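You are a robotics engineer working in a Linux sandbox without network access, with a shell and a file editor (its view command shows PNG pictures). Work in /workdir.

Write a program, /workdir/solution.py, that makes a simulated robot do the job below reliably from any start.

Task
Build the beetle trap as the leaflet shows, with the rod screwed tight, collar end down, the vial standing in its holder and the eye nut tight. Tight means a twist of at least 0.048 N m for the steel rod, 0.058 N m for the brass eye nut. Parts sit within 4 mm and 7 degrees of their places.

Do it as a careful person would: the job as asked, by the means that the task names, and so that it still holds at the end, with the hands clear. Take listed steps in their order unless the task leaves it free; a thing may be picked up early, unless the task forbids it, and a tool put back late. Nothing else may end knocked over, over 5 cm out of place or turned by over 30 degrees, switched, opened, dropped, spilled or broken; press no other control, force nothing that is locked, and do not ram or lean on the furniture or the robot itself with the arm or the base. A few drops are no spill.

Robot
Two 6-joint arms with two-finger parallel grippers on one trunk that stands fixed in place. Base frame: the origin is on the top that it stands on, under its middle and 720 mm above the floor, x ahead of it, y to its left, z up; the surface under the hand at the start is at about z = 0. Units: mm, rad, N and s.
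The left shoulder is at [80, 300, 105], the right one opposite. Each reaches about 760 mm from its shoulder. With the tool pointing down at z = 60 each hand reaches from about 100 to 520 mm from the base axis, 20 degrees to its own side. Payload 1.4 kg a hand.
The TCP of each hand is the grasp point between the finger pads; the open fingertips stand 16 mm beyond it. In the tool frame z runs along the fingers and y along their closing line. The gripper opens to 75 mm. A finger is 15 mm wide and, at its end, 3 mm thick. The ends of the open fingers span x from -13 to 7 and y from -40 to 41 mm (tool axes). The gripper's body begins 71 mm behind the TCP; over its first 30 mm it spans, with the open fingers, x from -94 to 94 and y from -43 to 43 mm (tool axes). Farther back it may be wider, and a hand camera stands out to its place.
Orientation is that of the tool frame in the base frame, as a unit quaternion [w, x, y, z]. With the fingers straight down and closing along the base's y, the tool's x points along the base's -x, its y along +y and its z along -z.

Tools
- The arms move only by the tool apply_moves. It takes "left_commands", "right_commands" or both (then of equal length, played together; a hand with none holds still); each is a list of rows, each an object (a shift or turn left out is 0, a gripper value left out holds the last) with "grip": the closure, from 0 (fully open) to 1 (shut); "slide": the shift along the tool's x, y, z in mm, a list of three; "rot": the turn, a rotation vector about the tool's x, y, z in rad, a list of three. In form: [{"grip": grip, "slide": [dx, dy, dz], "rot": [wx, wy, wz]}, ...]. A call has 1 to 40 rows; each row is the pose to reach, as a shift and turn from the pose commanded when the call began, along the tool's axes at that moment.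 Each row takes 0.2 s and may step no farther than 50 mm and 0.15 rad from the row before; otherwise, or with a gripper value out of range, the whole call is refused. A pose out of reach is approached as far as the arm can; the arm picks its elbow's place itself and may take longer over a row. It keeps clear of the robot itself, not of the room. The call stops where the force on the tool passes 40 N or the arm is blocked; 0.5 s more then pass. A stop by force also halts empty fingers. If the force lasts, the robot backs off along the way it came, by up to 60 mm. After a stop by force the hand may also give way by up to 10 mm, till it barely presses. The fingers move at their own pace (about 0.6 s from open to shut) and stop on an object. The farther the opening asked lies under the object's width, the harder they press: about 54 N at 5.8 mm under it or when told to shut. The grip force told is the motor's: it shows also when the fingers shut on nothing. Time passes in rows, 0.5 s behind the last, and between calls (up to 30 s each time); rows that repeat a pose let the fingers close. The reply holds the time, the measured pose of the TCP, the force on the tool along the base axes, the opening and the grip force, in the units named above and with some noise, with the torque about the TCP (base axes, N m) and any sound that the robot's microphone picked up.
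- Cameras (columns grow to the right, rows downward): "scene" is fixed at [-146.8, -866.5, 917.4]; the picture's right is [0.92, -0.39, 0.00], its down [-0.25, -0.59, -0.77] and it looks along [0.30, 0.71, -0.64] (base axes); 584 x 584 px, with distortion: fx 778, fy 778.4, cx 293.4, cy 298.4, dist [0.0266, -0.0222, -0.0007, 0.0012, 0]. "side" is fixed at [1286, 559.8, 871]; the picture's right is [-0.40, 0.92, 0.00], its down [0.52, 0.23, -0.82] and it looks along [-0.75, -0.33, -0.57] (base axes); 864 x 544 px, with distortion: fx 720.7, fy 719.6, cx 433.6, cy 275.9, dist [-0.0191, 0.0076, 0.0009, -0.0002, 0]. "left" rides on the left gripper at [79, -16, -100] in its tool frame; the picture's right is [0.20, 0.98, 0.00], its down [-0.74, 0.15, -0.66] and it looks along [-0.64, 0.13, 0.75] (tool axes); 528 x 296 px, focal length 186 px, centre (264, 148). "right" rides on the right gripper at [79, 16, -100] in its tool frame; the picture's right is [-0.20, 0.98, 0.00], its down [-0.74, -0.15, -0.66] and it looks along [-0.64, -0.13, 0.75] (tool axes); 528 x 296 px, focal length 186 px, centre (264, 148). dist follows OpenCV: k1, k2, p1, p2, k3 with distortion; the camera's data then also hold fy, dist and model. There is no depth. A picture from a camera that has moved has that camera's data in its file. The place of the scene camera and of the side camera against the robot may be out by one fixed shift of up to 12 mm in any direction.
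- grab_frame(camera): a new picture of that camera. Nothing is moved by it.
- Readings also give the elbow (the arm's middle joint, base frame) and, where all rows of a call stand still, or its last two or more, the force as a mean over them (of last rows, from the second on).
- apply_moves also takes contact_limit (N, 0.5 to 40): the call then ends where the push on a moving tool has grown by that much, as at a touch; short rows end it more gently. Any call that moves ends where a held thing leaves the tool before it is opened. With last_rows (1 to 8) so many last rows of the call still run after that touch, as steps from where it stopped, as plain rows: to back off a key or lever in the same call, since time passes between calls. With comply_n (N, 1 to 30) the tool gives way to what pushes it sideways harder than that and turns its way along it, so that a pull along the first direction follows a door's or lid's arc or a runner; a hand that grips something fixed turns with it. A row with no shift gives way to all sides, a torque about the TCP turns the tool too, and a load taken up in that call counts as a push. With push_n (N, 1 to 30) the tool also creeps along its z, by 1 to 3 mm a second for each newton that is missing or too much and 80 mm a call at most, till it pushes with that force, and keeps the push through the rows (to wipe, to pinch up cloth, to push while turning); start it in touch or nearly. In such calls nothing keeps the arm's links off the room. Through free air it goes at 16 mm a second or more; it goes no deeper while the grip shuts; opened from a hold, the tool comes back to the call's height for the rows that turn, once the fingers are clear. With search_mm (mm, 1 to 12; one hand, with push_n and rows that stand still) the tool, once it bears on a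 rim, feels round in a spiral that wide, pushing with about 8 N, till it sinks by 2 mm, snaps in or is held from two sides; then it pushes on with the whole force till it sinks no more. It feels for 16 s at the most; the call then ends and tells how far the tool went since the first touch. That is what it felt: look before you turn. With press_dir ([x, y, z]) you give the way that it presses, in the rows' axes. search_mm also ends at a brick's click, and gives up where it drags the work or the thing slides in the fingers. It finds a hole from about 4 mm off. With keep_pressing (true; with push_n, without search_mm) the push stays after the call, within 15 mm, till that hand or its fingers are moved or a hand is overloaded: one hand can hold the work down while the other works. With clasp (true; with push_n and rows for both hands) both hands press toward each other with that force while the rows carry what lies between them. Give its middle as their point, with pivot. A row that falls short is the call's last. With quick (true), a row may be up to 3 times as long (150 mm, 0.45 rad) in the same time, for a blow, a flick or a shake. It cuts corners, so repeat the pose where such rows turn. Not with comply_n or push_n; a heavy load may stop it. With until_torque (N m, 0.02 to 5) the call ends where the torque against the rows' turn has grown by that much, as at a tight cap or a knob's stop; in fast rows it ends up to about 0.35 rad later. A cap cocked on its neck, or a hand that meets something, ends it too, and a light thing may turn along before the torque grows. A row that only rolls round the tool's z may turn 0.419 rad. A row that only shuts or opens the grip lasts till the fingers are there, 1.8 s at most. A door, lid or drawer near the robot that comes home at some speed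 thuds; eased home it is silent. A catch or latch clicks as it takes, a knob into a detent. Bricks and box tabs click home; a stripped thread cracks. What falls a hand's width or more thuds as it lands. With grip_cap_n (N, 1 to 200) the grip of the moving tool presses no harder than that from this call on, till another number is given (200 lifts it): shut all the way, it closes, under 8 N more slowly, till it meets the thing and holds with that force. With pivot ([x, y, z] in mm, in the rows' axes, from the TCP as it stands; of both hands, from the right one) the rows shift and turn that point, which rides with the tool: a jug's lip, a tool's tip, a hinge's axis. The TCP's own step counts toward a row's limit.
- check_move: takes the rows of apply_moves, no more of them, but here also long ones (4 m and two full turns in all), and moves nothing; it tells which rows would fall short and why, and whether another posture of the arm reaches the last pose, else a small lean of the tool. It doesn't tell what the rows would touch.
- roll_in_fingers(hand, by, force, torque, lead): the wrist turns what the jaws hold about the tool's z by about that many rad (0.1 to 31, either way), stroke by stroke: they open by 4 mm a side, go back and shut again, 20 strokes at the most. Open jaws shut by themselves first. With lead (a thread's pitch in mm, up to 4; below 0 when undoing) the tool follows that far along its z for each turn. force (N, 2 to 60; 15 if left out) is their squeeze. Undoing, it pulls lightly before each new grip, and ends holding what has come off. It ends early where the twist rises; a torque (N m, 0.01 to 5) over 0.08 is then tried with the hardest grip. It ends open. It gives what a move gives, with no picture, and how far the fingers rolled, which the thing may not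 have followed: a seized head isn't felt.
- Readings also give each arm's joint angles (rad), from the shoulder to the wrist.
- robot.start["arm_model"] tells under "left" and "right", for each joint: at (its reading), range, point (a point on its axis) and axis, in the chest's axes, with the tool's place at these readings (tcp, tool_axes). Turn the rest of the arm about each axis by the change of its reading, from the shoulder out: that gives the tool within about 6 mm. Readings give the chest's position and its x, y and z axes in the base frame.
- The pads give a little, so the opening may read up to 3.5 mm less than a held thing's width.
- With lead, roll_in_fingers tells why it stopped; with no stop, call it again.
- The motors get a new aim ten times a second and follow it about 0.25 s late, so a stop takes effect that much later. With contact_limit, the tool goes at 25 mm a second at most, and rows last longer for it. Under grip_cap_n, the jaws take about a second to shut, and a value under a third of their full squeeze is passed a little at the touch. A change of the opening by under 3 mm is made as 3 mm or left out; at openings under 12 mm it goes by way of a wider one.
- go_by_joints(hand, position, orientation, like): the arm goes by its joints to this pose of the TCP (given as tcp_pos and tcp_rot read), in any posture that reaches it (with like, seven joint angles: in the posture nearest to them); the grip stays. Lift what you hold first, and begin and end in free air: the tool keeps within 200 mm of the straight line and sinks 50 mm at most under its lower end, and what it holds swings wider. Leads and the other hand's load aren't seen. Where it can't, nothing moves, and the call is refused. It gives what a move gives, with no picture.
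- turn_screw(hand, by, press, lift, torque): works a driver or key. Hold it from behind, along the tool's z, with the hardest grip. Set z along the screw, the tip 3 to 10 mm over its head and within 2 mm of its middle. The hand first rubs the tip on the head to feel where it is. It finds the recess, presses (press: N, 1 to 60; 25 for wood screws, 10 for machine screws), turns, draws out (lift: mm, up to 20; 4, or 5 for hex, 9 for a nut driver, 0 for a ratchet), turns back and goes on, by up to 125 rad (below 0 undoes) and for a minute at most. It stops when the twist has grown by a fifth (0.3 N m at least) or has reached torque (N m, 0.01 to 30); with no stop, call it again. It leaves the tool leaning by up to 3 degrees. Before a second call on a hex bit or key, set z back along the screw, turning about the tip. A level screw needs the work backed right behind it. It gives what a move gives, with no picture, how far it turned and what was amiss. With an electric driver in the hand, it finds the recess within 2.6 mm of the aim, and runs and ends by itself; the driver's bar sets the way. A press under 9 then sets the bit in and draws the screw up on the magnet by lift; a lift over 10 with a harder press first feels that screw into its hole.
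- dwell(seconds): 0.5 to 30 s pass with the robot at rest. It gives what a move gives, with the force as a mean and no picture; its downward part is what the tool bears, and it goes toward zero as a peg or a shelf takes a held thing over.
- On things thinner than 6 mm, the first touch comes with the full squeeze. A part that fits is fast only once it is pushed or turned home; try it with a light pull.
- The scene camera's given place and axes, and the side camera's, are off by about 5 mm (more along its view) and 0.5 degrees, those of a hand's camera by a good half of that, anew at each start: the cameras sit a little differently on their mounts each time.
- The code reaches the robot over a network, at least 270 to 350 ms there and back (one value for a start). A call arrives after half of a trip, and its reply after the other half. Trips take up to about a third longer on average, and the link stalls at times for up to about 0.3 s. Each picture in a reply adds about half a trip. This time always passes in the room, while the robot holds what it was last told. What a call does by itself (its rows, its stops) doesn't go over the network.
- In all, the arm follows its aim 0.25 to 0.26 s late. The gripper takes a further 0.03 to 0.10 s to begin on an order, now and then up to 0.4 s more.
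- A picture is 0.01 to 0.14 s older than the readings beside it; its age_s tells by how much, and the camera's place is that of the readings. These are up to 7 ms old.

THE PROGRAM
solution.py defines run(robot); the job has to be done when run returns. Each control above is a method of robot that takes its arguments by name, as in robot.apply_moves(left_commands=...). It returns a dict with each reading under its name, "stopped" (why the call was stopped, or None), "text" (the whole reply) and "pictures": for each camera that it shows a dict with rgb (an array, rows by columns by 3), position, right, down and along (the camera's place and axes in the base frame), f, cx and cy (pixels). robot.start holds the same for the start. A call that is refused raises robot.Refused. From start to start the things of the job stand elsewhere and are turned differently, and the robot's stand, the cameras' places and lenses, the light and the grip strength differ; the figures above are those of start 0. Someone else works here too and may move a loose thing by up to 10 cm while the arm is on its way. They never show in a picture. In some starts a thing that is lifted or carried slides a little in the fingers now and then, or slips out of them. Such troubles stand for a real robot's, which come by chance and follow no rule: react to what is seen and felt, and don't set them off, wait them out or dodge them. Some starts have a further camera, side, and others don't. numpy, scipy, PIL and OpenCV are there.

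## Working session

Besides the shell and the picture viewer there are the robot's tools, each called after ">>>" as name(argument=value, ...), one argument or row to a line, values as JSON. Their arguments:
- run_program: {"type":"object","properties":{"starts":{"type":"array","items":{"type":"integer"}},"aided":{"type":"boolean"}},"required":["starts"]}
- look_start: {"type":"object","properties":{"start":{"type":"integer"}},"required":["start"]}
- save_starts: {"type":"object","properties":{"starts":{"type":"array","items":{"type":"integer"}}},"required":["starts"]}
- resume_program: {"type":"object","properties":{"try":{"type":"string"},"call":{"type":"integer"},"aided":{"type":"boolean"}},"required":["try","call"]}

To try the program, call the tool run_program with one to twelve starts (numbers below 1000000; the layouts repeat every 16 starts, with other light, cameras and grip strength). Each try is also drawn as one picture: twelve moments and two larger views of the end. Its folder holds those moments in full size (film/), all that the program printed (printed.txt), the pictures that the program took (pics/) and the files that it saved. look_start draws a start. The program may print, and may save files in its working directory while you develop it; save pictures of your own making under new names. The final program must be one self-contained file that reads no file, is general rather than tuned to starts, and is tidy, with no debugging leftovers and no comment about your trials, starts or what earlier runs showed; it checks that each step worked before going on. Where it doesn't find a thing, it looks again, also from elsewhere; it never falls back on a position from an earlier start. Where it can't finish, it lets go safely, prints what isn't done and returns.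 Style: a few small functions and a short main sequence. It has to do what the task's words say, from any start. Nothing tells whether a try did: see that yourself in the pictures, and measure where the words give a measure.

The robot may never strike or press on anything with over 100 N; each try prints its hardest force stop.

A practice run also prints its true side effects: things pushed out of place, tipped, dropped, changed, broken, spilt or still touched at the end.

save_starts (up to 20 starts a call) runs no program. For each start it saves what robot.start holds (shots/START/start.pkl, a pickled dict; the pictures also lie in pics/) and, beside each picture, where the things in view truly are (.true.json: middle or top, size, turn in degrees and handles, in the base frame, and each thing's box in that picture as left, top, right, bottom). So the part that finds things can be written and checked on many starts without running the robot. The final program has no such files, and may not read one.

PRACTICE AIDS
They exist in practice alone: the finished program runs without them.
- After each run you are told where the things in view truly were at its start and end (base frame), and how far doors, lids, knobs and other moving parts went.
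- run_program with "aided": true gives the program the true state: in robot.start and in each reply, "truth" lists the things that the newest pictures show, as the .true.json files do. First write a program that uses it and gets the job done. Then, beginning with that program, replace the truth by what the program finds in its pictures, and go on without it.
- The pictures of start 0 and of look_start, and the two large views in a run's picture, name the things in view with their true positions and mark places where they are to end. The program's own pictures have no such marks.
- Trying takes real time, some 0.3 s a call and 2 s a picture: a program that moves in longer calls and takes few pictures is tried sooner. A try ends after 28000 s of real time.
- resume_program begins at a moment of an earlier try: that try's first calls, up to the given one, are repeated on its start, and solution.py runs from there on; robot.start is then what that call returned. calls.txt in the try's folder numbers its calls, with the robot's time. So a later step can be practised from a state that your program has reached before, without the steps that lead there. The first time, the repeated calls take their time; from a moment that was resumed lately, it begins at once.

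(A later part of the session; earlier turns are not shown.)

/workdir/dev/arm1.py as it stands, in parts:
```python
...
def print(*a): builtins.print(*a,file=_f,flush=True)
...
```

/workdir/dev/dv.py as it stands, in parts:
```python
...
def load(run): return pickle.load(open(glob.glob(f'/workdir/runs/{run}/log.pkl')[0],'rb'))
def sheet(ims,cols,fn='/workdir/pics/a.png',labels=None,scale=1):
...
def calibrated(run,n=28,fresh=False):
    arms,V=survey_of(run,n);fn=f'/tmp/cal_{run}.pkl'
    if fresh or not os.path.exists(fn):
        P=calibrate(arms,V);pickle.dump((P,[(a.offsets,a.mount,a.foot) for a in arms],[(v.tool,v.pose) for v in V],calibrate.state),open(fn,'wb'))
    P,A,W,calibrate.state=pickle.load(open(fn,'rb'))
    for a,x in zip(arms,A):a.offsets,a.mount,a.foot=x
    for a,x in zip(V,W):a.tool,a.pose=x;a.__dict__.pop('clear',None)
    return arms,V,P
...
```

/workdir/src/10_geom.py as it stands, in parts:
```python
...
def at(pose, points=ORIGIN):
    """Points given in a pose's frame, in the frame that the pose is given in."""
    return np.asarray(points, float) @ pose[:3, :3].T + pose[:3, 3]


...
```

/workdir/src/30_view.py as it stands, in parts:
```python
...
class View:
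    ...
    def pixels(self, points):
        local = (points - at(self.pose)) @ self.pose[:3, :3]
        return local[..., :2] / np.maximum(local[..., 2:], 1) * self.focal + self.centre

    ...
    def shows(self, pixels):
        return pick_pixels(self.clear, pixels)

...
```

```bash
cd /workdir && for f in lib hook dv dry find0 pics; do echo "### $f"; cat dev/$f.py; done
```

```text
### lib
SURVEY = [(0, 270, 150, 0, 10, 0, 75), (0, 270, 150, 0, 10, -65, 75), (0, 240, 150, 0, 10, -118, 0),
          (-10, 350, 140, -10, 15, -45, 0),(-10, 350, 140, -10, 15, 50, 0),
          (-40, 280, 150, -40, 10, 115, 0), (-45, 280, 150, -45, 10, 60, 0), (-60, 230, 150, -60, 10, 0, 0), (-55, 240, 150, -55, 10, -70, 75),
          (-40, 400, 110, -40, 32, 0, 75), (-45, 360, 270, -45, 42, 0, 75), (-40, 380, 240, -85, 60, 0, 40), (-25, 400, 230, 10, 60, 0, 40),
          (0, 280, 230, 0, 32, 0, 75)]
def go(a,pose,**k):
    q=a.solve(pose)
    if q is None: raise Trouble(f'reach {at(pose)}')
    a.play(a.glide(a.wanted,q)[-40:],**k);a.get_in_step()
def reach(a,pose,n=2,**k):
    a.move(pose,**k)
    for _ in range(n):
        e=gap(a.pose,pose)
        if norm(e[:3])<.7:break
        a.move(nudged(a.goal,e*.7))
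def tp(k,i=0):
    t=truth(k.name)[i];R=turn(Z*DEG*t['yaw'])@turn(X*DEG*t['tilt']*(-1 if k is ROD else 1));return frame(np.array(t['centre'])-R@k.middle,R)
def st(a,tag): note(tag,at(a.pose),'lag',gap(a.pose,a.goal)/[1,1,1,DEG,DEG,DEG],'F',a.force,'T',a.reply[a.name+'_wrist_torque'],'open',a.opening,a.reply[a.name+'_grasp_force'])
class TrueTable:
    def __init__(s):
        s.parts=[Part(k,tp(k,i)) for k in (CUP,ROD,STRAINER,SPACER,FUNNEL,HOLDER,VIAL,ROOF,NUT) for i in range(len(truth(k.name)))]
        y=s.y=truth('leaflet')[0]['centre'][1]
        s.fixtures=beads(*[([530+.57*z,y-205,z,12],[530+.57*z,y+205,z,12],18) for z in range(0,270,22)],*[([516,y+k*130,22,8],[516,y+k*360,22,8],24) for k in(1,-1)]);s.fixtures=np.r_[s.fixtures,TRUNK_BALLS]
    def ground(s,p): return 8*((abs(p[:,0]-365)<160)&(abs(abs(p[:,1]-s.y)-245)<125))
def survey(robot):
    arms=[Arm(robot,'left'),Arm(robot,'right')];V=[];table=TrueTable()
    for a,b in zip(arms,arms[::-1]):a.other=b;a.table=table
    for a in arms[::-1]:
        a.get_in_step();s=a.side
        for az,r,z,yaw,pitch,roll,o in SURVEY:
            go(a,frame(a.foot+heading(az*s*DEG)*r+Z*z,aim(yaw*s*DEG,pitch*DEG,roll*s*DEG)),opening=o);V.append(a.look())
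    calibrate(arms,V);return arms,V
def snap(tag,*arms):
    V=[a.look() for a in arms];keep(tag,v=V);len(_LOG)<71 and arms[0].robot.grab_frame(camera='scene');note(tag,'rod',tshow('rod'),'cup',tshow('cup'));return V
def P6(p): return np.r_[at(p),p[:2,2]/DEG,bearing(p[:,0])/DEG]
def skip(robot,arms):
    """fast-forward over the rest of the replay"""
    for m,k,d in robot._old[len(_LOG):]:
        _LOG.append((m,k,d))
        if 'left_tcp_pos' not in d:continue
        for a in arms:
            a.read(d);h=a.name
            if m=='go_by_joints' and k['hand']==h: w,x,y,z=k['orientation'];a.sent=frame(k['position'],Rotation.from_quat([x,y,z,w]).as_matrix());a.in_step=True
            elif h+'_commands' in k: r=k[h+'_commands'][-1];a.sent=a.sent@frame(r.get('slide',ORIGIN),turn(r.get('rot',ORIGIN)))
            if d['stopped']:a.sent=a.told;a.in_step=False
    _TRUTH[0]=[d['truth'] for m,k,d in _LOG if d.get('truth')][-1]
### hook


# ---- development wrapper
import pickle as _pk, time as _tm, traceback as _tb
np.set_printoptions(precision=2, suppress=True, linewidth=200)
_out = open('out.txt', 'w') if __name__ != 'offline' else None
_LOG = []
_KEEP = []
def note(*a): print(f'[{len(_LOG)}]', *a, file=_out, flush=True)
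def keep(tag, **k): _KEEP.append((len(_LOG), tag, _freeze(k)))
def _freeze(o):
    if isinstance(o, dict): return {k: _freeze(v) for k, v in o.items()}
    if type(o) in (list, tuple): return [_freeze(v) for v in o]
    if type(o).__name__ == 'View': return {'__view__': {k: v for k, v in o.__dict__.items() if k in ('rgb', 'pose', 'tool', 'joints', 'opening', 'side', 'focal', 'centre', 'mount')}}
    if type(o).__name__ == 'Arm': return {'__arm__': {k: _freeze(v) for k, v in o.__dict__.items() if k not in ('robot', 'reply', 'other', 'table')}}
    if type(o).__name__ == 'Part': return {'__part__': {k: (v.name if k == 'kind' else _freeze(v)) for k, v in o.__dict__.items()}}
    if isinstance(o, np.ndarray) and o.size < 1000: return o.copy()
    return o
def truth(name):
    return [t for t in _TRUTH[0] if t['name'].endswith(name)]
def tshow(name): return [(t['centre'], t.get('yaw'), t.get('tilt')) for t in truth(name)]
_TRUTH = [[]]
class _Proxy:
    def __init__(s, r):
        s._r = r; s.start = r.start; s.Refused = r.Refused; s._old = []
        if REPLAY:
            s.start, s._old, _ = _pk.load(open(f'/workdir/runs/{REPLAY[0]}/log.pkl', 'rb')); s._old = s._old[:REPLAY[1]]
        _TRUTH[0] = s.start.get('truth', [])
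    def _call(s, n, k):
        if len(_LOG) >= len(s._old): return getattr(s._r, n)(**k)
        m, _, d = s._old[len(_LOG)]
        assert m == n, ('replay differs', len(_LOG), m, n)
        if 'refused' in d: raise s.Refused(d['refused'])
        return d
    def __getattr__(s, n):
        def f(**k):
            try: d = s._call(n, k)
            except s.Refused as e:
                _LOG.append((n, k, {'refused': str(e)})); note('REFUSED', n, e); raise
            _LOG.append((n, k, d)); _TRUTH[0] = d.get('truth') or _TRUTH[0]
            ex = {a: b for a, b in d.items() if b and not a.startswith(('left_', 'right_', 'chest', 'left joints', 'right joints')) and a not in ('text', 't', 'truth', 'pictures', 'taken') and 'mean' not in a}
            if ex and n != 'check_move': note('  reply', n, d.get('t'), ex)
            return d
        return f
_run = run
def run(robot):
    t0 = _tm.time(); c0 = _tm.process_time()
    robot = _Proxy(robot)
    try: _run(robot)
    except Exception: note(_tb.format_exc()); raise
    finally:
        note('real', round(_tm.time() - t0), 'cpu', round(_tm.process_time() - c0))
        _pk.dump((robot.start, _LOG, _KEEP), open('log.pkl', 'wb'))
### dv
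"""dev helpers: load sources offline, load logs"""
import glob,pickle,time,sys,os
__name__0=__name__
def source(upto='99'):
    return ''.join(open(f).read()+'\n\n' for f in sorted(glob.glob('/workdir/src/*.py')) if os.path.basename(f)[:2]<=upto)
import numpy as np, cv2
np.set_printoptions(precision=2,suppress=True,linewidth=200)
for _f in sorted(glob.glob('/workdir/src/*.py')): exec(compile(open(_f).read(),_f,'exec'),globals())
def note(*a): print(*a)
def keep(*a,**k): pass
def load(run): return pickle.load(open(glob.glob(f'/workdir/runs/{run}/log.pkl')[0],'rb'))
def sheet(ims,cols,fn='/workdir/pics/a.png',labels=None,scale=1):
    if scale!=1: ims=[cv2.resize(np.ascontiguousarray(i),None,fx=scale,fy=scale,interpolation=cv2.INTER_AREA if scale<1 else cv2.INTER_CUBIC) for i in ims]
    h=max(i.shape[0] for i in ims);w=max(i.shape[1] for i in ims)
    W=np.zeros(((len(ims)+cols-1)//cols*h,cols*w,3),np.uint8)
    for k,i in enumerate(ims):
        i=np.ascontiguousarray(i).copy()
        if i.ndim==2:i=np.dstack([i]*3)
        if labels: cv2.putText(i,str(labels[k]),(3,14),0,.45,(0,0,0),3);cv2.putText(i,str(labels[k]),(3,14),0,.45,(255,255,0),1)
        W[k//cols*h:k//cols*h+i.shape[0],k%cols*w:k%cols*w+i.shape[1]]=i
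    cv2.imwrite(fn,W[...,::-1])
def crop(im,uv,r,size=320):
    s=size/(2*r);M=np.array([[s,0,size/2-s*uv[0]],[0,s,size/2-s*uv[1]]])
    return cv2.warpAffine(im,M,(size,size),flags=cv2.INTER_CUBIC)
class Fake:
    class Refused(Exception): pass
    def __init__(s,start): s.start=start
def survey_of(run,n=None):
    start,L,K=load(run);arms=[Arm(Fake(start),h) for h in('left','right')];V=[]
    for i,(name,k,d) in enumerate(L):
        if name=='grab_frame' and k['camera'] in('left','right'):
            v=View(d['pictures'][k['camera']],arms[k['camera']=='right']);v.truth=d.get('truth');v.call=i;V.append(v)
            if len(V)==n:break
        elif 'left_tcp_pos' in d:
            for a in arms:a.read(d)
    return arms,V
KINDS={k.name:k for k in (CUP,ROD,STRAINER,SPACER,FUNNEL,HOLDER,VIAL,ROOF,NUT)}
def tkind(t): return next((k for n,k in KINDS.items() if t['name'].endswith(n)),None)
def tpose(t):
    R=turn(Z*DEG*t['yaw'])@turn(X*DEG*t['tilt']*(-1 if tkind(t) is ROD else 1));return frame(np.array(t['centre'])-R@tkind(t).middle,R)
def draw(v,items,size=300,others=(),r=None,m=None,flip=True):
    uv=np.concatenate([v.pixels(sketch(k,p,v,others)[0]) for k,p in items])
    if not len(uv): return np.zeros((size,size,3),'u1')
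    if m is None: m=(uv.max(0)+uv.min(0))/2
    r=r or np.ptp(uv,axis=0).max()/2+6;im=crop(v.rgb,m,r,size)
    im=(255*(im/255.)**.7).astype('u1')
    for q in (uv-m)*size/2/r+size/2: cv2.circle(im,(int(q[0]*8),int(q[1]*8)),7,(0,255,255),-1,cv2.LINE_AA,3)
    return im[::-1,::-1] if flip else im
def calibrated(run,n=28,fresh=False):
    arms,V=survey_of(run,n);fn=f'/tmp/cal_{run}.pkl'
    if fresh or not os.path.exists(fn):
        P=calibrate(arms,V);pickle.dump((P,[(a.offsets,a.mount,a.foot) for a in arms],[(v.tool,v.pose) for v in V],calibrate.state),open(fn,'wb'))
    P,A,W,calibrate.state=pickle.load(open(fn,'rb'))
    for a,x in zip(arms,A):a.offsets,a.mount,a.foot=x
    for a,x in zip(V,W):a.tool,a.pose=x;a.__dict__.pop('clear',None)
    return arms,V,P
def thaw(o):
    if isinstance(o,dict):
        if '__view__' in o: v=View.__new__(View);v.__dict__.update(o['__view__']);return v
        return {k:thaw(v) for k,v in o.items()}
    if isinstance(o,list): return [thaw(v) for v in o]
    return o
def keeps(run): return [(n,t,thaw(k)) for n,t,k in load(run)[2]]
def dims(make,a,groups,blurs=(2,1.5,1,1,.7,.7),pri=1.):
    """groups: list of [pose, views, doubt, others]; fits the dimensions a of make(a)"""
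    from scipy.spatial import cKDTree
    a=np.array(a,float);a0=a.copy()
    for blur in blurs:
        S=make(a);H=np.eye(len(a))/pri**2;g=H@(a0-a);alt=[make(a+e*.1) for e in np.eye(len(a))]
        for G in groups:
            pose,V,doubt,oth=G;G[0]=pose=fit(S,pose,V,doubt,(blur,blur),oth)[0];A=[];B=[];D=[]
            for v in V:
                P,T,_=sketch(S,pose,v,oth)
                if not len(P):continue
                d,w,J=v.edges(P,T,blur);w=np.sqrt(w)[:,None];col=[];eye=at(inv(pose),at(v.pose))
                for s in [S]+alt:
                    Q,U=s.lines(eye,.3);Q=at(pose,Q);U=unit(U@pose[:3,:3].T);i=cKDTree(Q).query(P)[1];e=Q[i]-P;col.append(((e-U[i]*(e*U[i]).sum(1)[:,None])*J).sum(1))
                A.append((np.array(col[1:])-col[0]).T/.1*w);B.append(np.c_[J,np.cross(P-at(pose,S.middle),J)]*w);D.append(d*w[:,0])
            A,B,D=map(np.concatenate,(A,B,D));K=A.T@B@inv(B.T@B+np.diag(np.array(doubt,float)**-2*.1));H=H+A.T@A-K@B.T@A;g=g+A.T@D-K@B.T@D
        a=a+np.linalg.solve(H,g)
    return a
ALL={k.name:k for k in globals().values() if isinstance(k,Shape)}
def shown(run,tags,first=0,last=9999,size=260,cols=6,r=None,both=True):
    I=[];lab=[]
    for n,t,k in keeps(run):
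        if t in tags.split(',') and first<=n<=last:
            it=[(ALL[a],p) for a,p in k['items']];oth=it+[(FINGER,p) for p in k.get('f',[])]
            for v in k['v']:
                m=v.pixels(at(it[0][1],it[0][0].middle*(it[0][0] is not ROD)));rr=r or min(np.ptp(v.pixels(at(it[0][1],it[0][0].skin)),axis=0).max()/2+18,40 if it[0][0] is ROD else 200)
                if both:I+=[(255*(crop(v.rgb,m,rr,size)/255.)**.7).astype('u1')[::-1,::-1]];lab+=['']
                I+=[draw(v,it,size,oth,rr,m)];lab+=[f'{n} {t}']
    sheet(I,min(cols,len(I)),labels=lab)
### dry
"""dry run of solution.py: replay, then ideal kinematics with stale pictures"""
import sys,pickle,numpy as np
G={'__name__':'offline'};exec(compile(open('/workdir/solution.py').read(),'/workdir/solution.py','exec'),G)
if len(sys.argv)>2: G['REPLAY']=(sys.argv[1],int(sys.argv[2]))
from types import SimpleNamespace
g=SimpleNamespace(**G)
class Ideal:
    class Refused(Exception):pass
    def __init__(s):
        s.start,L,_=pickle.load(open(f'/workdir/runs/{g.REPLAY[0]}/log.pkl','rb'))
        s.d=dict([d for n,k,d in L[:g.REPLAY[1]] if 'left_tcp_pos' in d][-1]);s.arms={h:g.Arm(SimpleNamespace(start=s.d),h) for h in('left','right')}
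    def put(s,h,p):
        a=s.arms[h];q=g.posture(g.frame(a.foot),p);k=a.side
        s.d[h+'_joint angles']=[-k*q[0],q[1],0,q[2]+np.pi/2,q[3],k*q[4]+np.pi/2,-k*q[5]];s.d[h+'_tcp_pos']=g.at(p).tolist();a.read(s.d)
    def apply_moves(s,**k):
        if len(sys.argv)>3: raise SystemExit
        for h,a in s.arms.items():
            b=a.told
            for r in k.get(h+'_commands',[]):
                s.put(h,b@g.frame(r.get('slide',g.ORIGIN),g.turn(r.get('rot',g.ORIGIN))))
                if 'grip' in r:s.d[h+'_opening']=75*(1-r['grip'])
        return dict(s.d)
    def go_by_joints(s,**k): return dict(s.d)
    dwell=go_by_joints
    def check_move(s,**k): return {"text":""}
    def grab_frame(s,camera):
        if len(sys.argv)>3: raise SystemExit
        return {'pictures':s.start['pictures']}
G['_run'](G['_Proxy'](Ideal()))
### find0
import dv
from dv import *
dv.note=lambda *a:0
E={}
for s in map(int,sys.argv[1:]):
    arms,V,P=calibrated(f'007_start{s}');t0=time.time();T={}
    for v in V:
        for t in v.truth:T[t['name'],tuple(t['centre'])]=t
    T=list(T.values());table=Table();map_furniture(table,V);out=[f'START {s} boards {max(min(norm((at(b)-t["centre"])[:2]) for t in T if "board" in t["name"]) for b in table.boards):.1f}']
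    for k,n in((FUNNEL,3),(ROOF,1),(STRAINER,1),(CUP,1),(HOLDER,1),(SPACER,3),(VIAL,1),(NUT,1),(ROD,1)):
        for p,sc in find(table,k,V,n) if k is not ROD else [find_rod(V,at(max(table.boards,key=lambda b:b[1,3]))-Y*60,100)]:
            part=Part(k,p);table.parts.append(part);t=min([t for t in T if tkind(t) is k],key=lambda t:norm(part.middle-t['centre']));e=part.middle-t['centre'];a=norm(lean(p[:3,2]))/DEG-t['tilt']
            E.setdefault(k.name,[]).append([*e,a,sc])
            if norm(e)>3.5 or abs(a)>3.5 or sc<(.9 if k is not ROD else .5) or (k is ROD and p[0,2]<0):out.append(f'{k.name} {e} {a:.0f} {sc:.2f}')
    print(*out,sep=' | ')
for k,e in E.items():print(k,np.median(e,0))
### pics
"""pics.py run first last [cams] [scale] [cols]"""
from dv import *
run,a,b=sys.argv[1],int(sys.argv[2]),int(sys.argv[3]);cams=sys.argv[4] if len(sys.argv)>4 else 'left,right'
I=[(n,k['camera'],d['pictures'][k['camera']]['rgb']) for n,(m,k,d) in enumerate(load(run)[1],1) if m=='grab_frame' and a<=n<=b and k['camera'] in cams]
sheet([i[::-1,::-1] if c in('left','right') else i for n,c,i in I],int(sys.argv[6]) if len(sys.argv)>6 else 3,labels=[f'{n} {c}' for n,c,i in I],scale=float(sys.argv[5]) if len(sys.argv)>5 else 1)
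```

```bash
cd /workdir && for f in e8 e9 e10 e11 e12 e13; do echo "### $f"; cat dev/$f.py; done
```

```text
### e8
def run(robot):
    (L,R),V=survey(robot);cup,rod=L.table.parts[:2]
    g=frame(at(rod.pose,[0,0,135])+Z*2,aim(0,-15*DEG))
    go(L,shifted(g,Z*45),opening=30);snap('over rod',L)
    reach(L,g,step=10);snap('at rod',L);L.grip(0,40);L.hold=inv(L.pose)@rod.pose;L.hold[1,3]=0;L.load=rod
    L.move(shifted(g,Z*45),step=10);L.move(frame(at(g)+Z*170-X*20,aim(0,15*DEG)));snap('lifted',L)
    c=at(cup.pose);yaw=bearing(c-L.foot)
    def T(z,y=0):
        P=frame(ORIGIN,aim(yaw+y,75*DEG));P=frame(ORIGIN,turn(lean((P@L.hold)[:3,2])))@P;return shifted(P,at(cup.pose)+Z*z-at(P@L.hold))
    travel(L,T(75));L.settle(T(60),at(L.hold),2);L.settle(T(26),at(L.hold),2);V=[]
    for s in(-.7,.7):
        travel(R,vantage(R,c+Z*28,s,.7,130,22));V+=snap('obs',R)
    keep('state',tool=L.pose,hold=L.hold,cup=cup.pose,v=V+[L.look()])
### e9
def run(robot):
    (L,R),V=survey(robot);cup,rod=L.table.parts[:2]
    g=frame(at(rod.pose,[0,0,135])+Z*2,aim(0,-15*DEG))
    go(L,shifted(g,Z*45),opening=30);snap('over rod',L)
    reach(L,g,step=10);snap('at rod',L);L.grip(0,40);L.hold=inv(L.pose)@rod.pose;L.hold[1,3]=0;L.load=rod
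    L.move(shifted(g,Z*45),step=10);L.move(frame(at(g)+Z*170-X*20,aim(0,15*DEG)));snap('lifted',L)
    c=at(cup.pose);yaw=bearing(c-L.foot)
    def T(z,y=0):
        P=frame(ORIGIN,aim(yaw+y,75*DEG));P=frame(ORIGIN,turn(lean((P@L.hold)[:3,2])))@P;return shifted(P,at(cup.pose)+Z*z-at(P@L.hold))
    travel(L,T(75));L.settle(T(60),at(L.hold),2);L.settle(T(26),at(L.hold),2);V=[]
    for s in(-.7,.7):
        travel(R,vantage(R,c+Z*28,s,.7,130,22));V+=snap('obs',R)
    keep('state',tool=L.pose,hold=L.hold,cup=cup.pose,v=V+[L.look()])
    r=L.pose@L.hold;cup.pose=fit(CUP,cup.pose,V,[3,3,2,.003,.003,1],others=[(ROD,r)])[0]
    def anchor(v):
        c=fit(CUP,cup.pose,[v],[2,2,2,.005,.005,1],others=[(ROD,r)])[0];d=at(cup.pose,Z*20)-at(c,Z*20);v.pose=shifted(v.pose,d);return d
    for v in V:anchor(v)
    r=max([fit(ROD,r@frame(ORIGIN,turn(Z*a*DEG)),V,[2,2,2,.015,.015,.3],others=[(CUP,cup.pose)]) for a in(0,15,30,45)],key=lambda x:x[1])[0]
    L.hold=inv(L.pose)@r
    def info(tag):
        v=R.look();d=anchor(v);p=L.pose@L.hold;r,s=fit(ROD,p,[v],[1,1,1,.01,.01,.3],others=[(CUP,cup.pose)]);keep(tag,v=v,rod=r,cup=cup.pose)
        note(tag,'read',P6(shifted(p,-at(cup.pose))),'seen',P6(shifted(r,-at(cup.pose))),round(s,2),d,tshow('rod'),tshow('cup'),L.force)
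    L.settle(T(23),at(L.hold),.6,10);info('near')
    for z in (21.5,20,18.5):
        L.move(T(z),1);info('down')
    for f in range(4):
        L.lead+=L.strain(at(L.pose@L.hold),-Z*.7);L.move(T(18.5));info('press')
### e10
def run(robot):
    (L,R),V=survey(robot);cup,rod=L.table.parts[:2]
    g=frame(at(rod.pose,[0,0,135])+Z*2,aim(0,-15*DEG))
    go(L,shifted(g,Z*45),opening=30);snap('over rod',L)
    reach(L,g,step=10);snap('at rod',L);L.grip(0,40);L.hold=inv(L.pose)@rod.pose;L.hold[1,3]=0;L.load=rod
    L.move(shifted(g,Z*45),step=10);L.move(frame(at(g)+Z*170-X*20,aim(0,15*DEG)));snap('lifted',L)
    c=at(cup.pose);yaw=bearing(c-L.foot)
    def T(z,y=0):
        P=frame(ORIGIN,aim(yaw+y,75*DEG));P=frame(ORIGIN,turn(lean((P@L.hold)[:3,2])))@P;return shifted(P,at(cup.pose)+Z*z-at(P@L.hold))
    travel(L,T(75));L.settle(T(60),at(L.hold),2);L.settle(T(26),at(L.hold),2);V=[]
    for s in(-.7,.7):
        travel(R,vantage(R,c+Z*28,s,.7,130,22));V+=snap('obs',R)
    keep('state',tool=L.pose,hold=L.hold,cup=cup.pose,v=V+[L.look()])
    r=L.pose@L.hold;cup.pose=fit(CUP,cup.pose,V,[3,3,2,.003,.003,1],others=[(ROD,r)])[0]
    def anchor(v):
        c=fit(CUP,cup.pose,[v],[2,2,2,.005,.005,1],others=[(ROD,r)])[0];d=at(cup.pose,Z*20)-at(c,Z*20);v.pose=shifted(v.pose,d);return d
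    for v in V:anchor(v)
    r=max([fit(ROD,r@frame(ORIGIN,turn(Z*a*DEG)),V,[2,2,2,.015,.015,.3],others=[(CUP,cup.pose)]) for a in(0,15,30,45)],key=lambda x:x[1])[0]
    L.hold=inv(L.pose)@r
    def info(tag):
        v=R.look();d=anchor(v);p=L.pose@L.hold;r,s=fit(ROD,p,[v],[1,1,1,.01,.01,.3],others=[(CUP,cup.pose)]);keep(tag,v=v,rod=r,cup=cup.pose)
        note(tag,'read',P6(shifted(p,-at(cup.pose))),'seen',P6(shifted(r,-at(cup.pose))),round(s,2),d,tshow('rod'),tshow('cup'),L.force)
    L.settle(T(23),at(L.hold),.6,10);info('near')
    for z in (21.5,20,18.5):
        L.move(T(z),1);info('down')
    for f in range(4):
        L.lead+=L.strain(at(L.pose@L.hold),-Z*.7);L.move(T(18.5));info('press')
    def yaws(a,b): return np.linspace(a,b,int(abs(a-b)/6)+2)[1:]*DEG
    def see(tag):
        v=R.look();keep(tag,v=v);cup.pose=fit(CUP,cup.pose,[v],[4,4,1,.003,.003,1],others=[(ROD,shifted(cup.pose,Z*12))])[0];note(tag,tshow('rod'),tshow('cup'),at(cup.pose))
    L.lead*=0;see('start');note(truth('rod'))
    L.follow([T(13,y) for y in yaws(0,50)]);see('back')
    L.follow([T(13,y) for y in yaws(50,-45)]);see('fwd')
    L.grip(14);see('released')
    def P(y,z=135): return frame(at(cup.pose)+Z*z,aim(yaw+y,72*DEG))
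    for n in range(12):
        L.follow([P(y) for y in yaws(-45,50)],opening=24);L.grip(0,20)
        if L.opening<3:return
        tq=[]
        for a,b in((50,18),(18,-14),(-14,-45)):
            L.follow([P(y) for y in yaws(a,b)]);tq+=[L.reply['left_wrist_torque'][2]]
        L.grip(24);see(f'stroke {tq}')
### e11
def run(robot):
    (L,R),V=survey(robot);cup,rod=L.table.parts[:2]
    g=frame(at(rod.pose,[0,0,135])+Z*2,aim(0,-15*DEG))
    go(L,shifted(g,Z*45),opening=30);snap('over rod',L)
    reach(L,g,step=10);snap('at rod',L);L.grip(0,40);L.hold=inv(L.pose)@rod.pose;L.hold[1,3]=0;L.load=rod
    L.move(shifted(g,Z*45),step=10);L.move(frame(at(g)+Z*170-X*20,aim(0,15*DEG)));snap('lifted',L)
    c=at(cup.pose);yaw=bearing(c-L.foot)
    def T(z,y=0):
        P=frame(ORIGIN,aim(yaw+y,75*DEG));P=frame(ORIGIN,turn(lean((P@L.hold)[:3,2])))@P;return shifted(P,at(cup.pose)+Z*z-at(P@L.hold))
    travel(L,T(75));L.settle(T(60),at(L.hold),2);L.settle(T(26),at(L.hold),2);V=[]
    for s in(-.7,.7):
        travel(R,vantage(R,c+Z*28,s,.7,130,22));V+=snap('obs',R)
    keep('state',tool=L.pose,hold=L.hold,cup=cup.pose,v=V+[L.look()])
    r=L.pose@L.hold;cup.pose=fit(CUP,cup.pose,V,[3,3,2,.003,.003,1],others=[(ROD,r)])[0]
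    def anchor(v):
        c=fit(CUP,cup.pose,[v],[2,2,2,.005,.005,1],others=[(ROD,r)])[0];d=at(cup.pose,Z*20)-at(c,Z*20);v.pose=shifted(v.pose,d);return d
    for v in V:anchor(v)
    r=max([fit(ROD,r@frame(ORIGIN,turn(Z*a*DEG)),V,[2,2,2,.015,.015,.3],others=[(CUP,cup.pose)]) for a in(0,15,30,45)],key=lambda x:x[1])[0]
    L.hold=inv(L.pose)@r
    def info(tag):
        v=R.look();d=anchor(v);p=L.pose@L.hold;r,s=fit(ROD,p,[v],[1,1,1,.01,.01,.3],others=[(CUP,cup.pose)]);keep(tag,v=v,rod=r,cup=cup.pose)
        note(tag,'read',P6(shifted(p,-at(cup.pose))),'seen',P6(shifted(r,-at(cup.pose))),round(s,2),d,tshow('rod'),tshow('cup'),L.force)
    L.settle(T(23),at(L.hold),.6,10);info('near')
    for z in (21.5,20,18.5):
        L.move(T(z),1);info('down')
    for f in range(4):
        L.lead+=L.strain(at(L.pose@L.hold),-Z*.7);L.move(T(18.5));info('press')
    def yaws(a,b): return np.linspace(a,b,int(abs(a-b)/6)+2)[1:]*DEG
    def see(tag):
        v=R.look();keep(tag,v=v);cup.pose=fit(CUP,cup.pose,[v],[4,4,1,.003,.003,1],others=[(ROD,shifted(cup.pose,Z*12))])[0];note(tag,tshow('rod'),tshow('cup'),at(cup.pose))
    L.lead*=0;see('start');note(truth('rod'))
    L.follow([T(13,y) for y in yaws(0,50)]);see('back')
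    L.follow([T(13,y) for y in yaws(50,-45)]);see('fwd')
    L.grip(14);see('released')
    def P(y,z=135): return frame(at(cup.pose)+Z*z,aim(yaw+y,72*DEG))
    for n in range(12):
        L.follow([P(y) for y in yaws(-45,50)],opening=24);L.grip(0,20)
        if L.opening<3:return
        tq=[]
        for a,b in((50,18),(18,-14),(-14,-45)):
            L.follow([P(y) for y in yaws(a,b)]);tq+=[L.reply['left_wrist_torque'][2]]
        L.grip(24);see(f'stroke {tq}')
    def see(tag):
        v=R.look();keep(tag,v=v);p=frame(at(cup.pose)*FLAT);p=sweep(CUP,p,[v],lattice((X,14,1),(Y,14,1)))[0]
        cup.pose,s=fit(CUP,p,[v],[4,4,1,.003,.003,1],others=[(ROD,shifted(p,Z*10))]);note(tag,tshow('rod'),tshow('cup'),'rel',(truth('rod')[0]['yaw']-truth('cup')[0]['yaw'])%360,at(cup.pose),round(s,2))
    see('again')
    for g,f in((0,0),(0,0),(200,0),(200,4),(200,8),(200,8),(12,0)):
        L.follow([P(y,120) for y in yaws(-45,45)],opening=24)
        if g:L.grip(0,g)
        tq=[];lag=[]
        for a in range(45,-45,-10):
            L.lead=L.strain(at(L.pose),-Z*f)
            if a==45 and f: L.lead/=2;L.follow([P(a*DEG,120)]);L.lead*=2
            L.follow([P(y,120) for y in yaws(a,a-10)]+[P((a-10)*DEG,120)]);tq+=[[L.reply['left_wrist_torque'][2],*L.force,at(L.pose)[2]]]
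            J=chain(L.base,L.joints)[2];lag+=[np.linalg.solve(J.T,(L.wanted+L.lead-L.joints)*STIFFNESS)/[1,1,1,1000,1000,1000]]
        if f:
            for k in(.5,0):L.lead*=k;L.follow([P(-45*DEG,120)])
        L.grip(24);see(f'g{g} f{f} T,F,z {np.mean(tq,0).round(3).tolist()} sd {np.std(tq,0)[0]:.2f} lagwrench {np.mean(lag,0).round(3).tolist()} sd {np.std(lag,0)[5]:.2f}\n   ')
### e12
def pick(arm,part,seat):
    h,w=GRIPS[part.shape];g,c=plan_grasp(arm,part,seat);arm.grip(w+16)
    travel(arm,shifted(g,Z*45));assert arm.allows([arm.solve(g)]);v=arm.look();old=part.pose
    part.pose,s=fit(part.shape,part.pose,[v],[3,3,.7,.02,.02,.1]);keep('pick',v=[v],items=[(part.shape.name,part.pose)]);note('refit',at(part.pose)-at(old),s)
    g=shifted(g,at(part.pose,Z*h)-at(old,Z*h))
    arm.settle(shifted(g,Z*14),PINCH,1.5);arm.settle(g,PINCH,1.2);arm.grip(0,25);st(arm,'gripped')
    arm.load,arm.hold=part,inv(arm.pose)@part.pose;arm.hold[1,3]-=at(arm.hold,Z*h)[1]
    arm.move(shifted(g,Z*50),12)
def measure(arm,rod):
    part=arm.load;p=arm.pose@arm.hold;top=at(rod.pose,Z*248);A=[X*.15,Y*.15,Z];B=[[0,0]]*3
    for v in (arm.look(),arm.other.look()):
        r,s1=spot(v,ROD_TOP,rod.pose,[(part.shape,p)]+fingers(arm));q,s2=spot(v,part.shape,p,[(ROD,rod.pose)]+fingers(arm),.03,4)
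        n=unit(np.cross(top-at(v.pose),Z));A+=[n];B+=[[n@(at(q)-at(p)-at(r,Z*248)+top),n@(q[:3,2]-p[:3,2])]]
        keep('measure',v=[v],items=[(part.shape.name,q),(ROD_TOP.name,r)],f=[x for _,x in fingers(arm)]);note('  view',v.arm.name,np.array([s1,s2,n@(at(r,Z*248)-top),n@(at(q)-at(p)),B[-1][1]/DEG]))
    d,t=np.linalg.lstsq(np.array(A),np.array(B),rcond=None)[0].T;q=nudged(p,np.r_[d,np.cross(Z,t)]);arm.hold=inv(arm.pose)@q
    note('read',P6(shifted(p,-top)),'seen',P6(shifted(q,-top)),[t for t in tshow(part.shape.name) if t[0][2]>200],tshow('rod'))
def run(robot):
    (L,R),V=survey(robot);skip(robot,(L,R));cup,rod,strainer=L.table.parts[:3]
    cup.pose=frame([347.5,26.7,0]);rod.pose=shifted(cup.pose,Z*9.3);top=at(rod.pose,Z*248)
    L.move(L.goal@frame(-Z*60))
    travel(L,vantage(L,top,.5,.1,150,30))
    A=R;pick(A,strainer,top);yaw=bearing(top-A.foot)
    def T(z):
        P=frame(ORIGIN,aim(yaw,40*DEG));P=frame(ORIGIN,turn(lean((P@A.hold)[:3,2])))@P;return shifted(P,top+Z*z-at(P@A.hold))
    travel(A,T(22));travel(L,vantage(L,top,.5,.1,130,30));A.settle(T(7),at(A.hold),1.5);measure(A,rod)
    A.settle(T(3),at(A.hold),.6,10);measure(A,rod)
    A.settle(T(3),at(A.hold),.6,10)
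    for z in(-1,-5,-10,-15):
        A.move(T(z),2);note(z,at(A.pose@A.hold)-top,A.force)
    keep('on',v=[L.look(),R.look()]);note(tshow('strainer'),tshow('rod'))
    if (at(A.pose@A.hold)-top)[2]<-8:
        A.grip(35);robot.dwell(seconds=1);robot.grab_frame(camera='scene');note(tshow('strainer'),tshow('rod'))
### e13
def run(robot):
    arms=[Arm(robot,'left'),Arm(robot,'right')]
    for a,b in zip(arms,arms[::-1]):a.other=b
    r=np.random.default_rng(1)
    for a in arms:a.get_in_step()
    for a in arms:
        n=0
        while n<200:
            p=np.array([r.uniform(20,280),a.side*r.uniform(-80,520),10]);yaw=bearing(p-a.foot)+r.uniform(-.5,.5);pitch=r.uniform(-30,42)*DEG
            P=frame(p,aim(yaw,pitch));H=shifted(P,Z*110)
            if a.solve(P) is None or a.solve(H) is None or (p[0]>200 and norm(p-a.foot)>300):continue
            rows=[{'slide':at(s).tolist(),'rot':turn_of(s).tolist()} for s in [inv(a.sent)@x for x in (H,P)]];n+=1
            d=robot.check_move(**{a.name+'_commands':rows});keep('probe',h=a.name,P=P,text=d['text'],yaw=yaw,pitch=pitch)
```

View /workdir/start0/pics/000_scene.png

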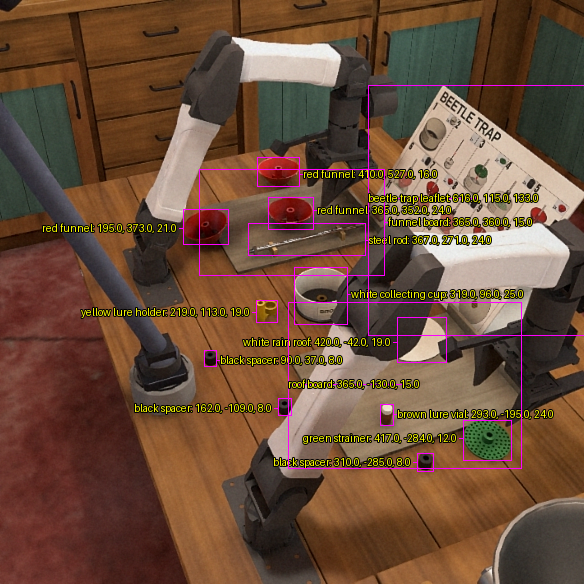

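```bash
cd /workdir && ls runs/020_start1 runs/020_start1/film shots shots/1 && tail -30 runs/020_start1/out.txt && ./py - <<'E'
from dv import *
start,L,K=load('020_start1')
print(L[-2][2]['text'])
print([ (k,type(v)) for k,v in L[-2][2].items()])
for t in start['truth']:print(t)
E
```

```text
runs/020_start1:
calls.txt
film
film.png
log.pkl
out.txt
pics
printed.txt
solution.py

runs/020_start1/film:
00_517s.png
01_517s.png
02_545s.png
03_545s.png
04_545s.png
05_575s.png
06_575s.png
07_584s.png
08_584s.png
09_584s.png
10_584s.png
11_584s.png

shots:
0
1
10
11
12
13
14
15
16
17
18
19
2
21
22
25
3
4
5
6
7
8
9
900001

shots/1:
pics
start.pkl
[293] vantage 0.7 [ 27.61   5.98 149.68 -31.18  69.47 -35.27] 29.00868727631294
[293] route 24 3
[294] grasp strainer right [64.   39.94] 0.21669926874736953
[295] route 24 3
[298] refit [-1.76 -2.04  2.42] 0.6496136898681866
[299] settled 0 [-0.55  0.31 -0.18] [-0.1   0.17 -0.22] [0. 0. 0. 0. 0. 0.]
[301] settled 1 [-0.83 -0.47 -1.09] [ 0.14  0.15 -0.1 ] [-4.74  5.56 -3.72 -1.09  2.65  0.58]
[302] gripped [118.28 -51.32  21.61] lag [ 0.62 -0.61  1.28  0.08  0.15 -0.05] F [0.  2.9 0. ] T [0.01, 0.0, -0.03] open 16.4 25.4
[303] route 24 3
[304] vantage 0.4 [ 28.38   6.13 133.49 -21.67  53.58 -51.  ] 22.04474604318208
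[304] route 24 3
[309] settled 3 [ 0.47 -0.28 -0.06] [-0.23 -0.14 -0.09] [-14.21  10.89 -18.6    5.65  14.96  -7.84]
[311]   view right [ 0.7   0.44 -0.05 -0.14  0.74]
[311]   view left [ 0.78  0.52  0.62 -0.71 -0.03]
[311] read [ 0.47 -0.28  6.94  0.14 -0.23  5.62] seen [ 1.49  0.77  6.94  0.98 -0.44  5.63] [([349.0, 27.0, 270.0], -12.0, 5)] [([347.0, 27.0, 133.0], 9.0, 0)]
[322] settled 9 [-0.54  0.42  0.96] [-0.08  0.24 -0.11] [-3.72  2.48 -9.54 -1.91  2.04  1.25]
[324]   view right [0.79 0.48 0.34 0.96 0.12]
[324]   view left [0.73 0.41 0.28 0.34 0.14]
[324] read [-0.54  0.42  3.96 -0.24 -0.08  5.63] seen [ 0.09  0.18  3.96 -0.22 -0.22  5.63] [([346.0, 28.0, 267.0], -12.0, 5)] [([347.0, 27.0, 133.0], 9.0, 0)]
[325] settled 0 [0.09 0.19 1.06] [-0.23  0.24 -0.12] [-3.72  2.48 -9.54 -1.91  2.04  1.25]
[326] -1 [0.41 0.58 1.12] [2.5 1.4 1.6]
[327] -5 [ 0.57  0.04 -2.59] [6.5 6.7 8.1]
[328] -10 [ 0.3   0.55 -8.14] [ 1.3 -0.2  2.4]
[329] -15 [  0.11   0.15 -14.09] [2.2 1.9 2.2]
[331] [([347.0, 27.0, 249.0], -12.0, 5)] [([347.0, 27.0, 133.0], 9.0, 0)]
[332]   reply apply_moves 581.9 {'heard': 'thud'}
[334] [([348.0, 27.0, 33.0], -8.0, 0)] [([347.0, 27.0, 133.0], 9.0, 0)]
[334] real 67 cpu 10
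t: 583.8
left_tcp_pos: [341.3, 88.1, 243.5]
left_tcp_rot: [0.367, -0.245, 0.852, -0.282]
left_contact_force: [-0.3, 1.4, -0.3]
left_mean force: [0.09, 0.62, -0.88]
left_wrist_torque: [-0.04, 0.01, -0.06]
left_opening: 23.6
left_grasp_force: 0.0
left_joint angles: [0.639, -0.391, 0.0, 1.986, 0.602, 1.787, 1.089]
left_elbow: [-5.2, 348.1, 348.9]
right_tcp_pos: [343.5, 20.9, 264.3]
right_tcp_rot: [0.338, -0.408, 0.836, 0.14]
right_contact_force: [1.1, 0.5, 2.0]
right_mean force: [1.48, 1.43, 1.67]
right_wrist_torque: [-0.02, 0.05, 0.02]
right_opening: 34.8
right_grasp_force: 0.1
right_joint angles: [0.855, 0.182, 0.0, 1.197, 1.014, 1.576, -0.056]
right_elbow: [105.0, -249.1, 364.8]
chest position: [-0.0, 0.0, 105.0]
chest axes: [[1.0, 0.0, 0.0], [0.0, 1.0, 0.0], [0.0, 0.0, 1.0]]
[('stopped', <class 'NoneType'>), ('text', <class 'str'>), ('t', <class 'float'>), ('left_tcp_pos', <class 'list'>), ('left_tcp_rot', <class 'list'>), ('left_contact_force', <class 'list'>), ('left_mean force', <class 'list'>), ('left_wrist_torque', <class 'list'>), ('left_opening', <class 'float'>), ('left_grasp_force', <class 'float'>), ('left_joint angles', <class 'list'>), ('left_elbow', <class 'list'>), ('right_tcp_pos', <class 'list'>), ('right_tcp_rot', <class 'list'>), ('right_contact_force', <class 'list'>), ('right_mean force', <class 'list'>), ('right_wrist_torque', <class 'list'>), ('right_opening', <class 'float'>), ('right_grasp_force', <class 'float'>), ('right_joint angles', <class 'list'>), ('right_elbow', <class 'list'>), ('chest position', <class 'list'>), ('chest axes', <class 'list'>), ('truth', <class 'list'>), ('pictures', <class 'dict'>)]
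{'name': 'white collecting cup', 'centre': [360.0, 29.0, 25.0], 'size': [102.0, 102.0, 50.0], 'yaw': 40.0, 'tilt': 0, 'foot_top_z': [0.0, 50.0]}
{'name': 'green strainer', 'centre': [123.0, -45.0, 8.0], 'size': [70.0, 67.0, 15.0], 'yaw': 21.0, 'tilt': 0, 'foot_top_z': [0.0, 15.0]}
{'name': 'black spacer', 'centre': [243.0, -95.0, 8.0], 'size': [20.0, 17.0, 16.0], 'yaw': -92.0, 'tilt': 0, 'foot_top_z': [0.0, 16.0]}
{'name': 'red funnel', 'centre': [194.0, 405.0, 16.0], 'size': [94.0, 90.0, 32.0], 'yaw': -119.0, 'tilt': 0, 'foot_top_z': [0.0, 32.0]}
{'name': 'black spacer', 'centre': [374.0, -77.0, 8.0], 'size': [20.0, 17.0, 16.0], 'yaw': -56.0, 'tilt': 0, 'foot_top_z': [0.0, 16.0]}
{'name': 'red funnel', 'centre': [365.0, 252.0, 24.0], 'size': [94.0, 90.0, 32.0], 'yaw': -90.0, 'tilt': 0, 'foot_top_z': [8.0, 40.0]}
{'name': 'black spacer', 'centre': [223.0, -345.0, 16.0], 'size': [20.0, 17.0, 16.0], 'yaw': 66.0, 'tilt': 0, 'foot_top_z': [8.0, 24.0]}
{'name': 'red funnel', 'centre': [448.0, 393.0, 21.0], 'size': [94.0, 90.0, 32.0], 'yaw': -102.0, 'tilt': 14, 'foot_top_z': [-8.0, 51.0]}
{'name': 'yellow lure holder', 'centre': [526.0, -397.0, 19.0], 'size': [48.0, 26.0, 38.0], 'yaw': -46.0, 'tilt': 0, 'foot_top_z': [0.0, 38.0]}
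{'name': 'brown lure vial', 'centre': [261.0, -379.0, 16.0], 'size': [18.0, 18.0, 31.0], 'yaw': 85.0, 'tilt': 0, 'foot_top_z': [0.0, 31.0]}
{'name': 'white rain roof', 'centre': [427.0, -278.0, 19.0], 'size': [126.0, 120.0, 22.0], 'yaw': 179.0, 'tilt': 0, 'foot_top_z': [8.0, 30.0]}
{'name': 'steel rod', 'centre': [367.0, 171.0, 24.0], 'size': [18.0, 18.0, 248.0], 'yaw': -90.0, 'tilt': 90, 'foot_top_z': [13.0, 35.0]}
{'name': 'brass eye nut', 'centre': [486.0, -37.0, 9.0], 'size': [28.0, 24.0, 43.0], 'yaw': 161.0, 'tilt': 107, 'foot_top_z': [-9.0, 27.0]}
{'name': 'funnel board', 'centre': [365.0, 260.0, 15.0], 'size': [240.0, 310.0, 30.0], 'yaw': -90.0, 'tilt': 0, 'foot_top_z': [0.0, 30.0]}
{'name': 'roof board', 'centre': [365.0, -230.0, 15.0], 'size': [240.0, 310.0, 30.0], 'yaw': -90.0, 'tilt': 0, 'foot_top_z': [0.0, 30.0]}
{'name': 'beetle trap leaflet', 'centre': [616.0, 15.0, 133.0], 'size': [420.0, 193.0, 265.0], 'yaw': -90.0, 'tilt': 0, 'foot_top_z': [0.0, 265.0]}
```

```bash
cd /workdir && ls pics && ./py - <<'E'
from dv import *
arms,V,P=calibrated('007_start1')
# best views of the leaflet, rectified
c=np.array([520,15,0.]);up=np.array([.5,0,.866])
g=np.mgrid[0:608,0:840];pts=c+up*(304-g[0][...,None]/2)+Y*(210-g[1][...,None]/2)
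S=[]
for i,v in enumerate(V):
    px=v.pixels(pts);S.append((v.shows(px).mean()/norm(at(v.pose)-c-up*150),i))
i=max(S)[1];v=V[i];im=cv2.remap(v.rgb,v.pixels(pts).astype('f4'),None,cv2.INTER_CUBIC);sheet([im],1)
E
```

```text
a.png
all0.png
all1.png
```

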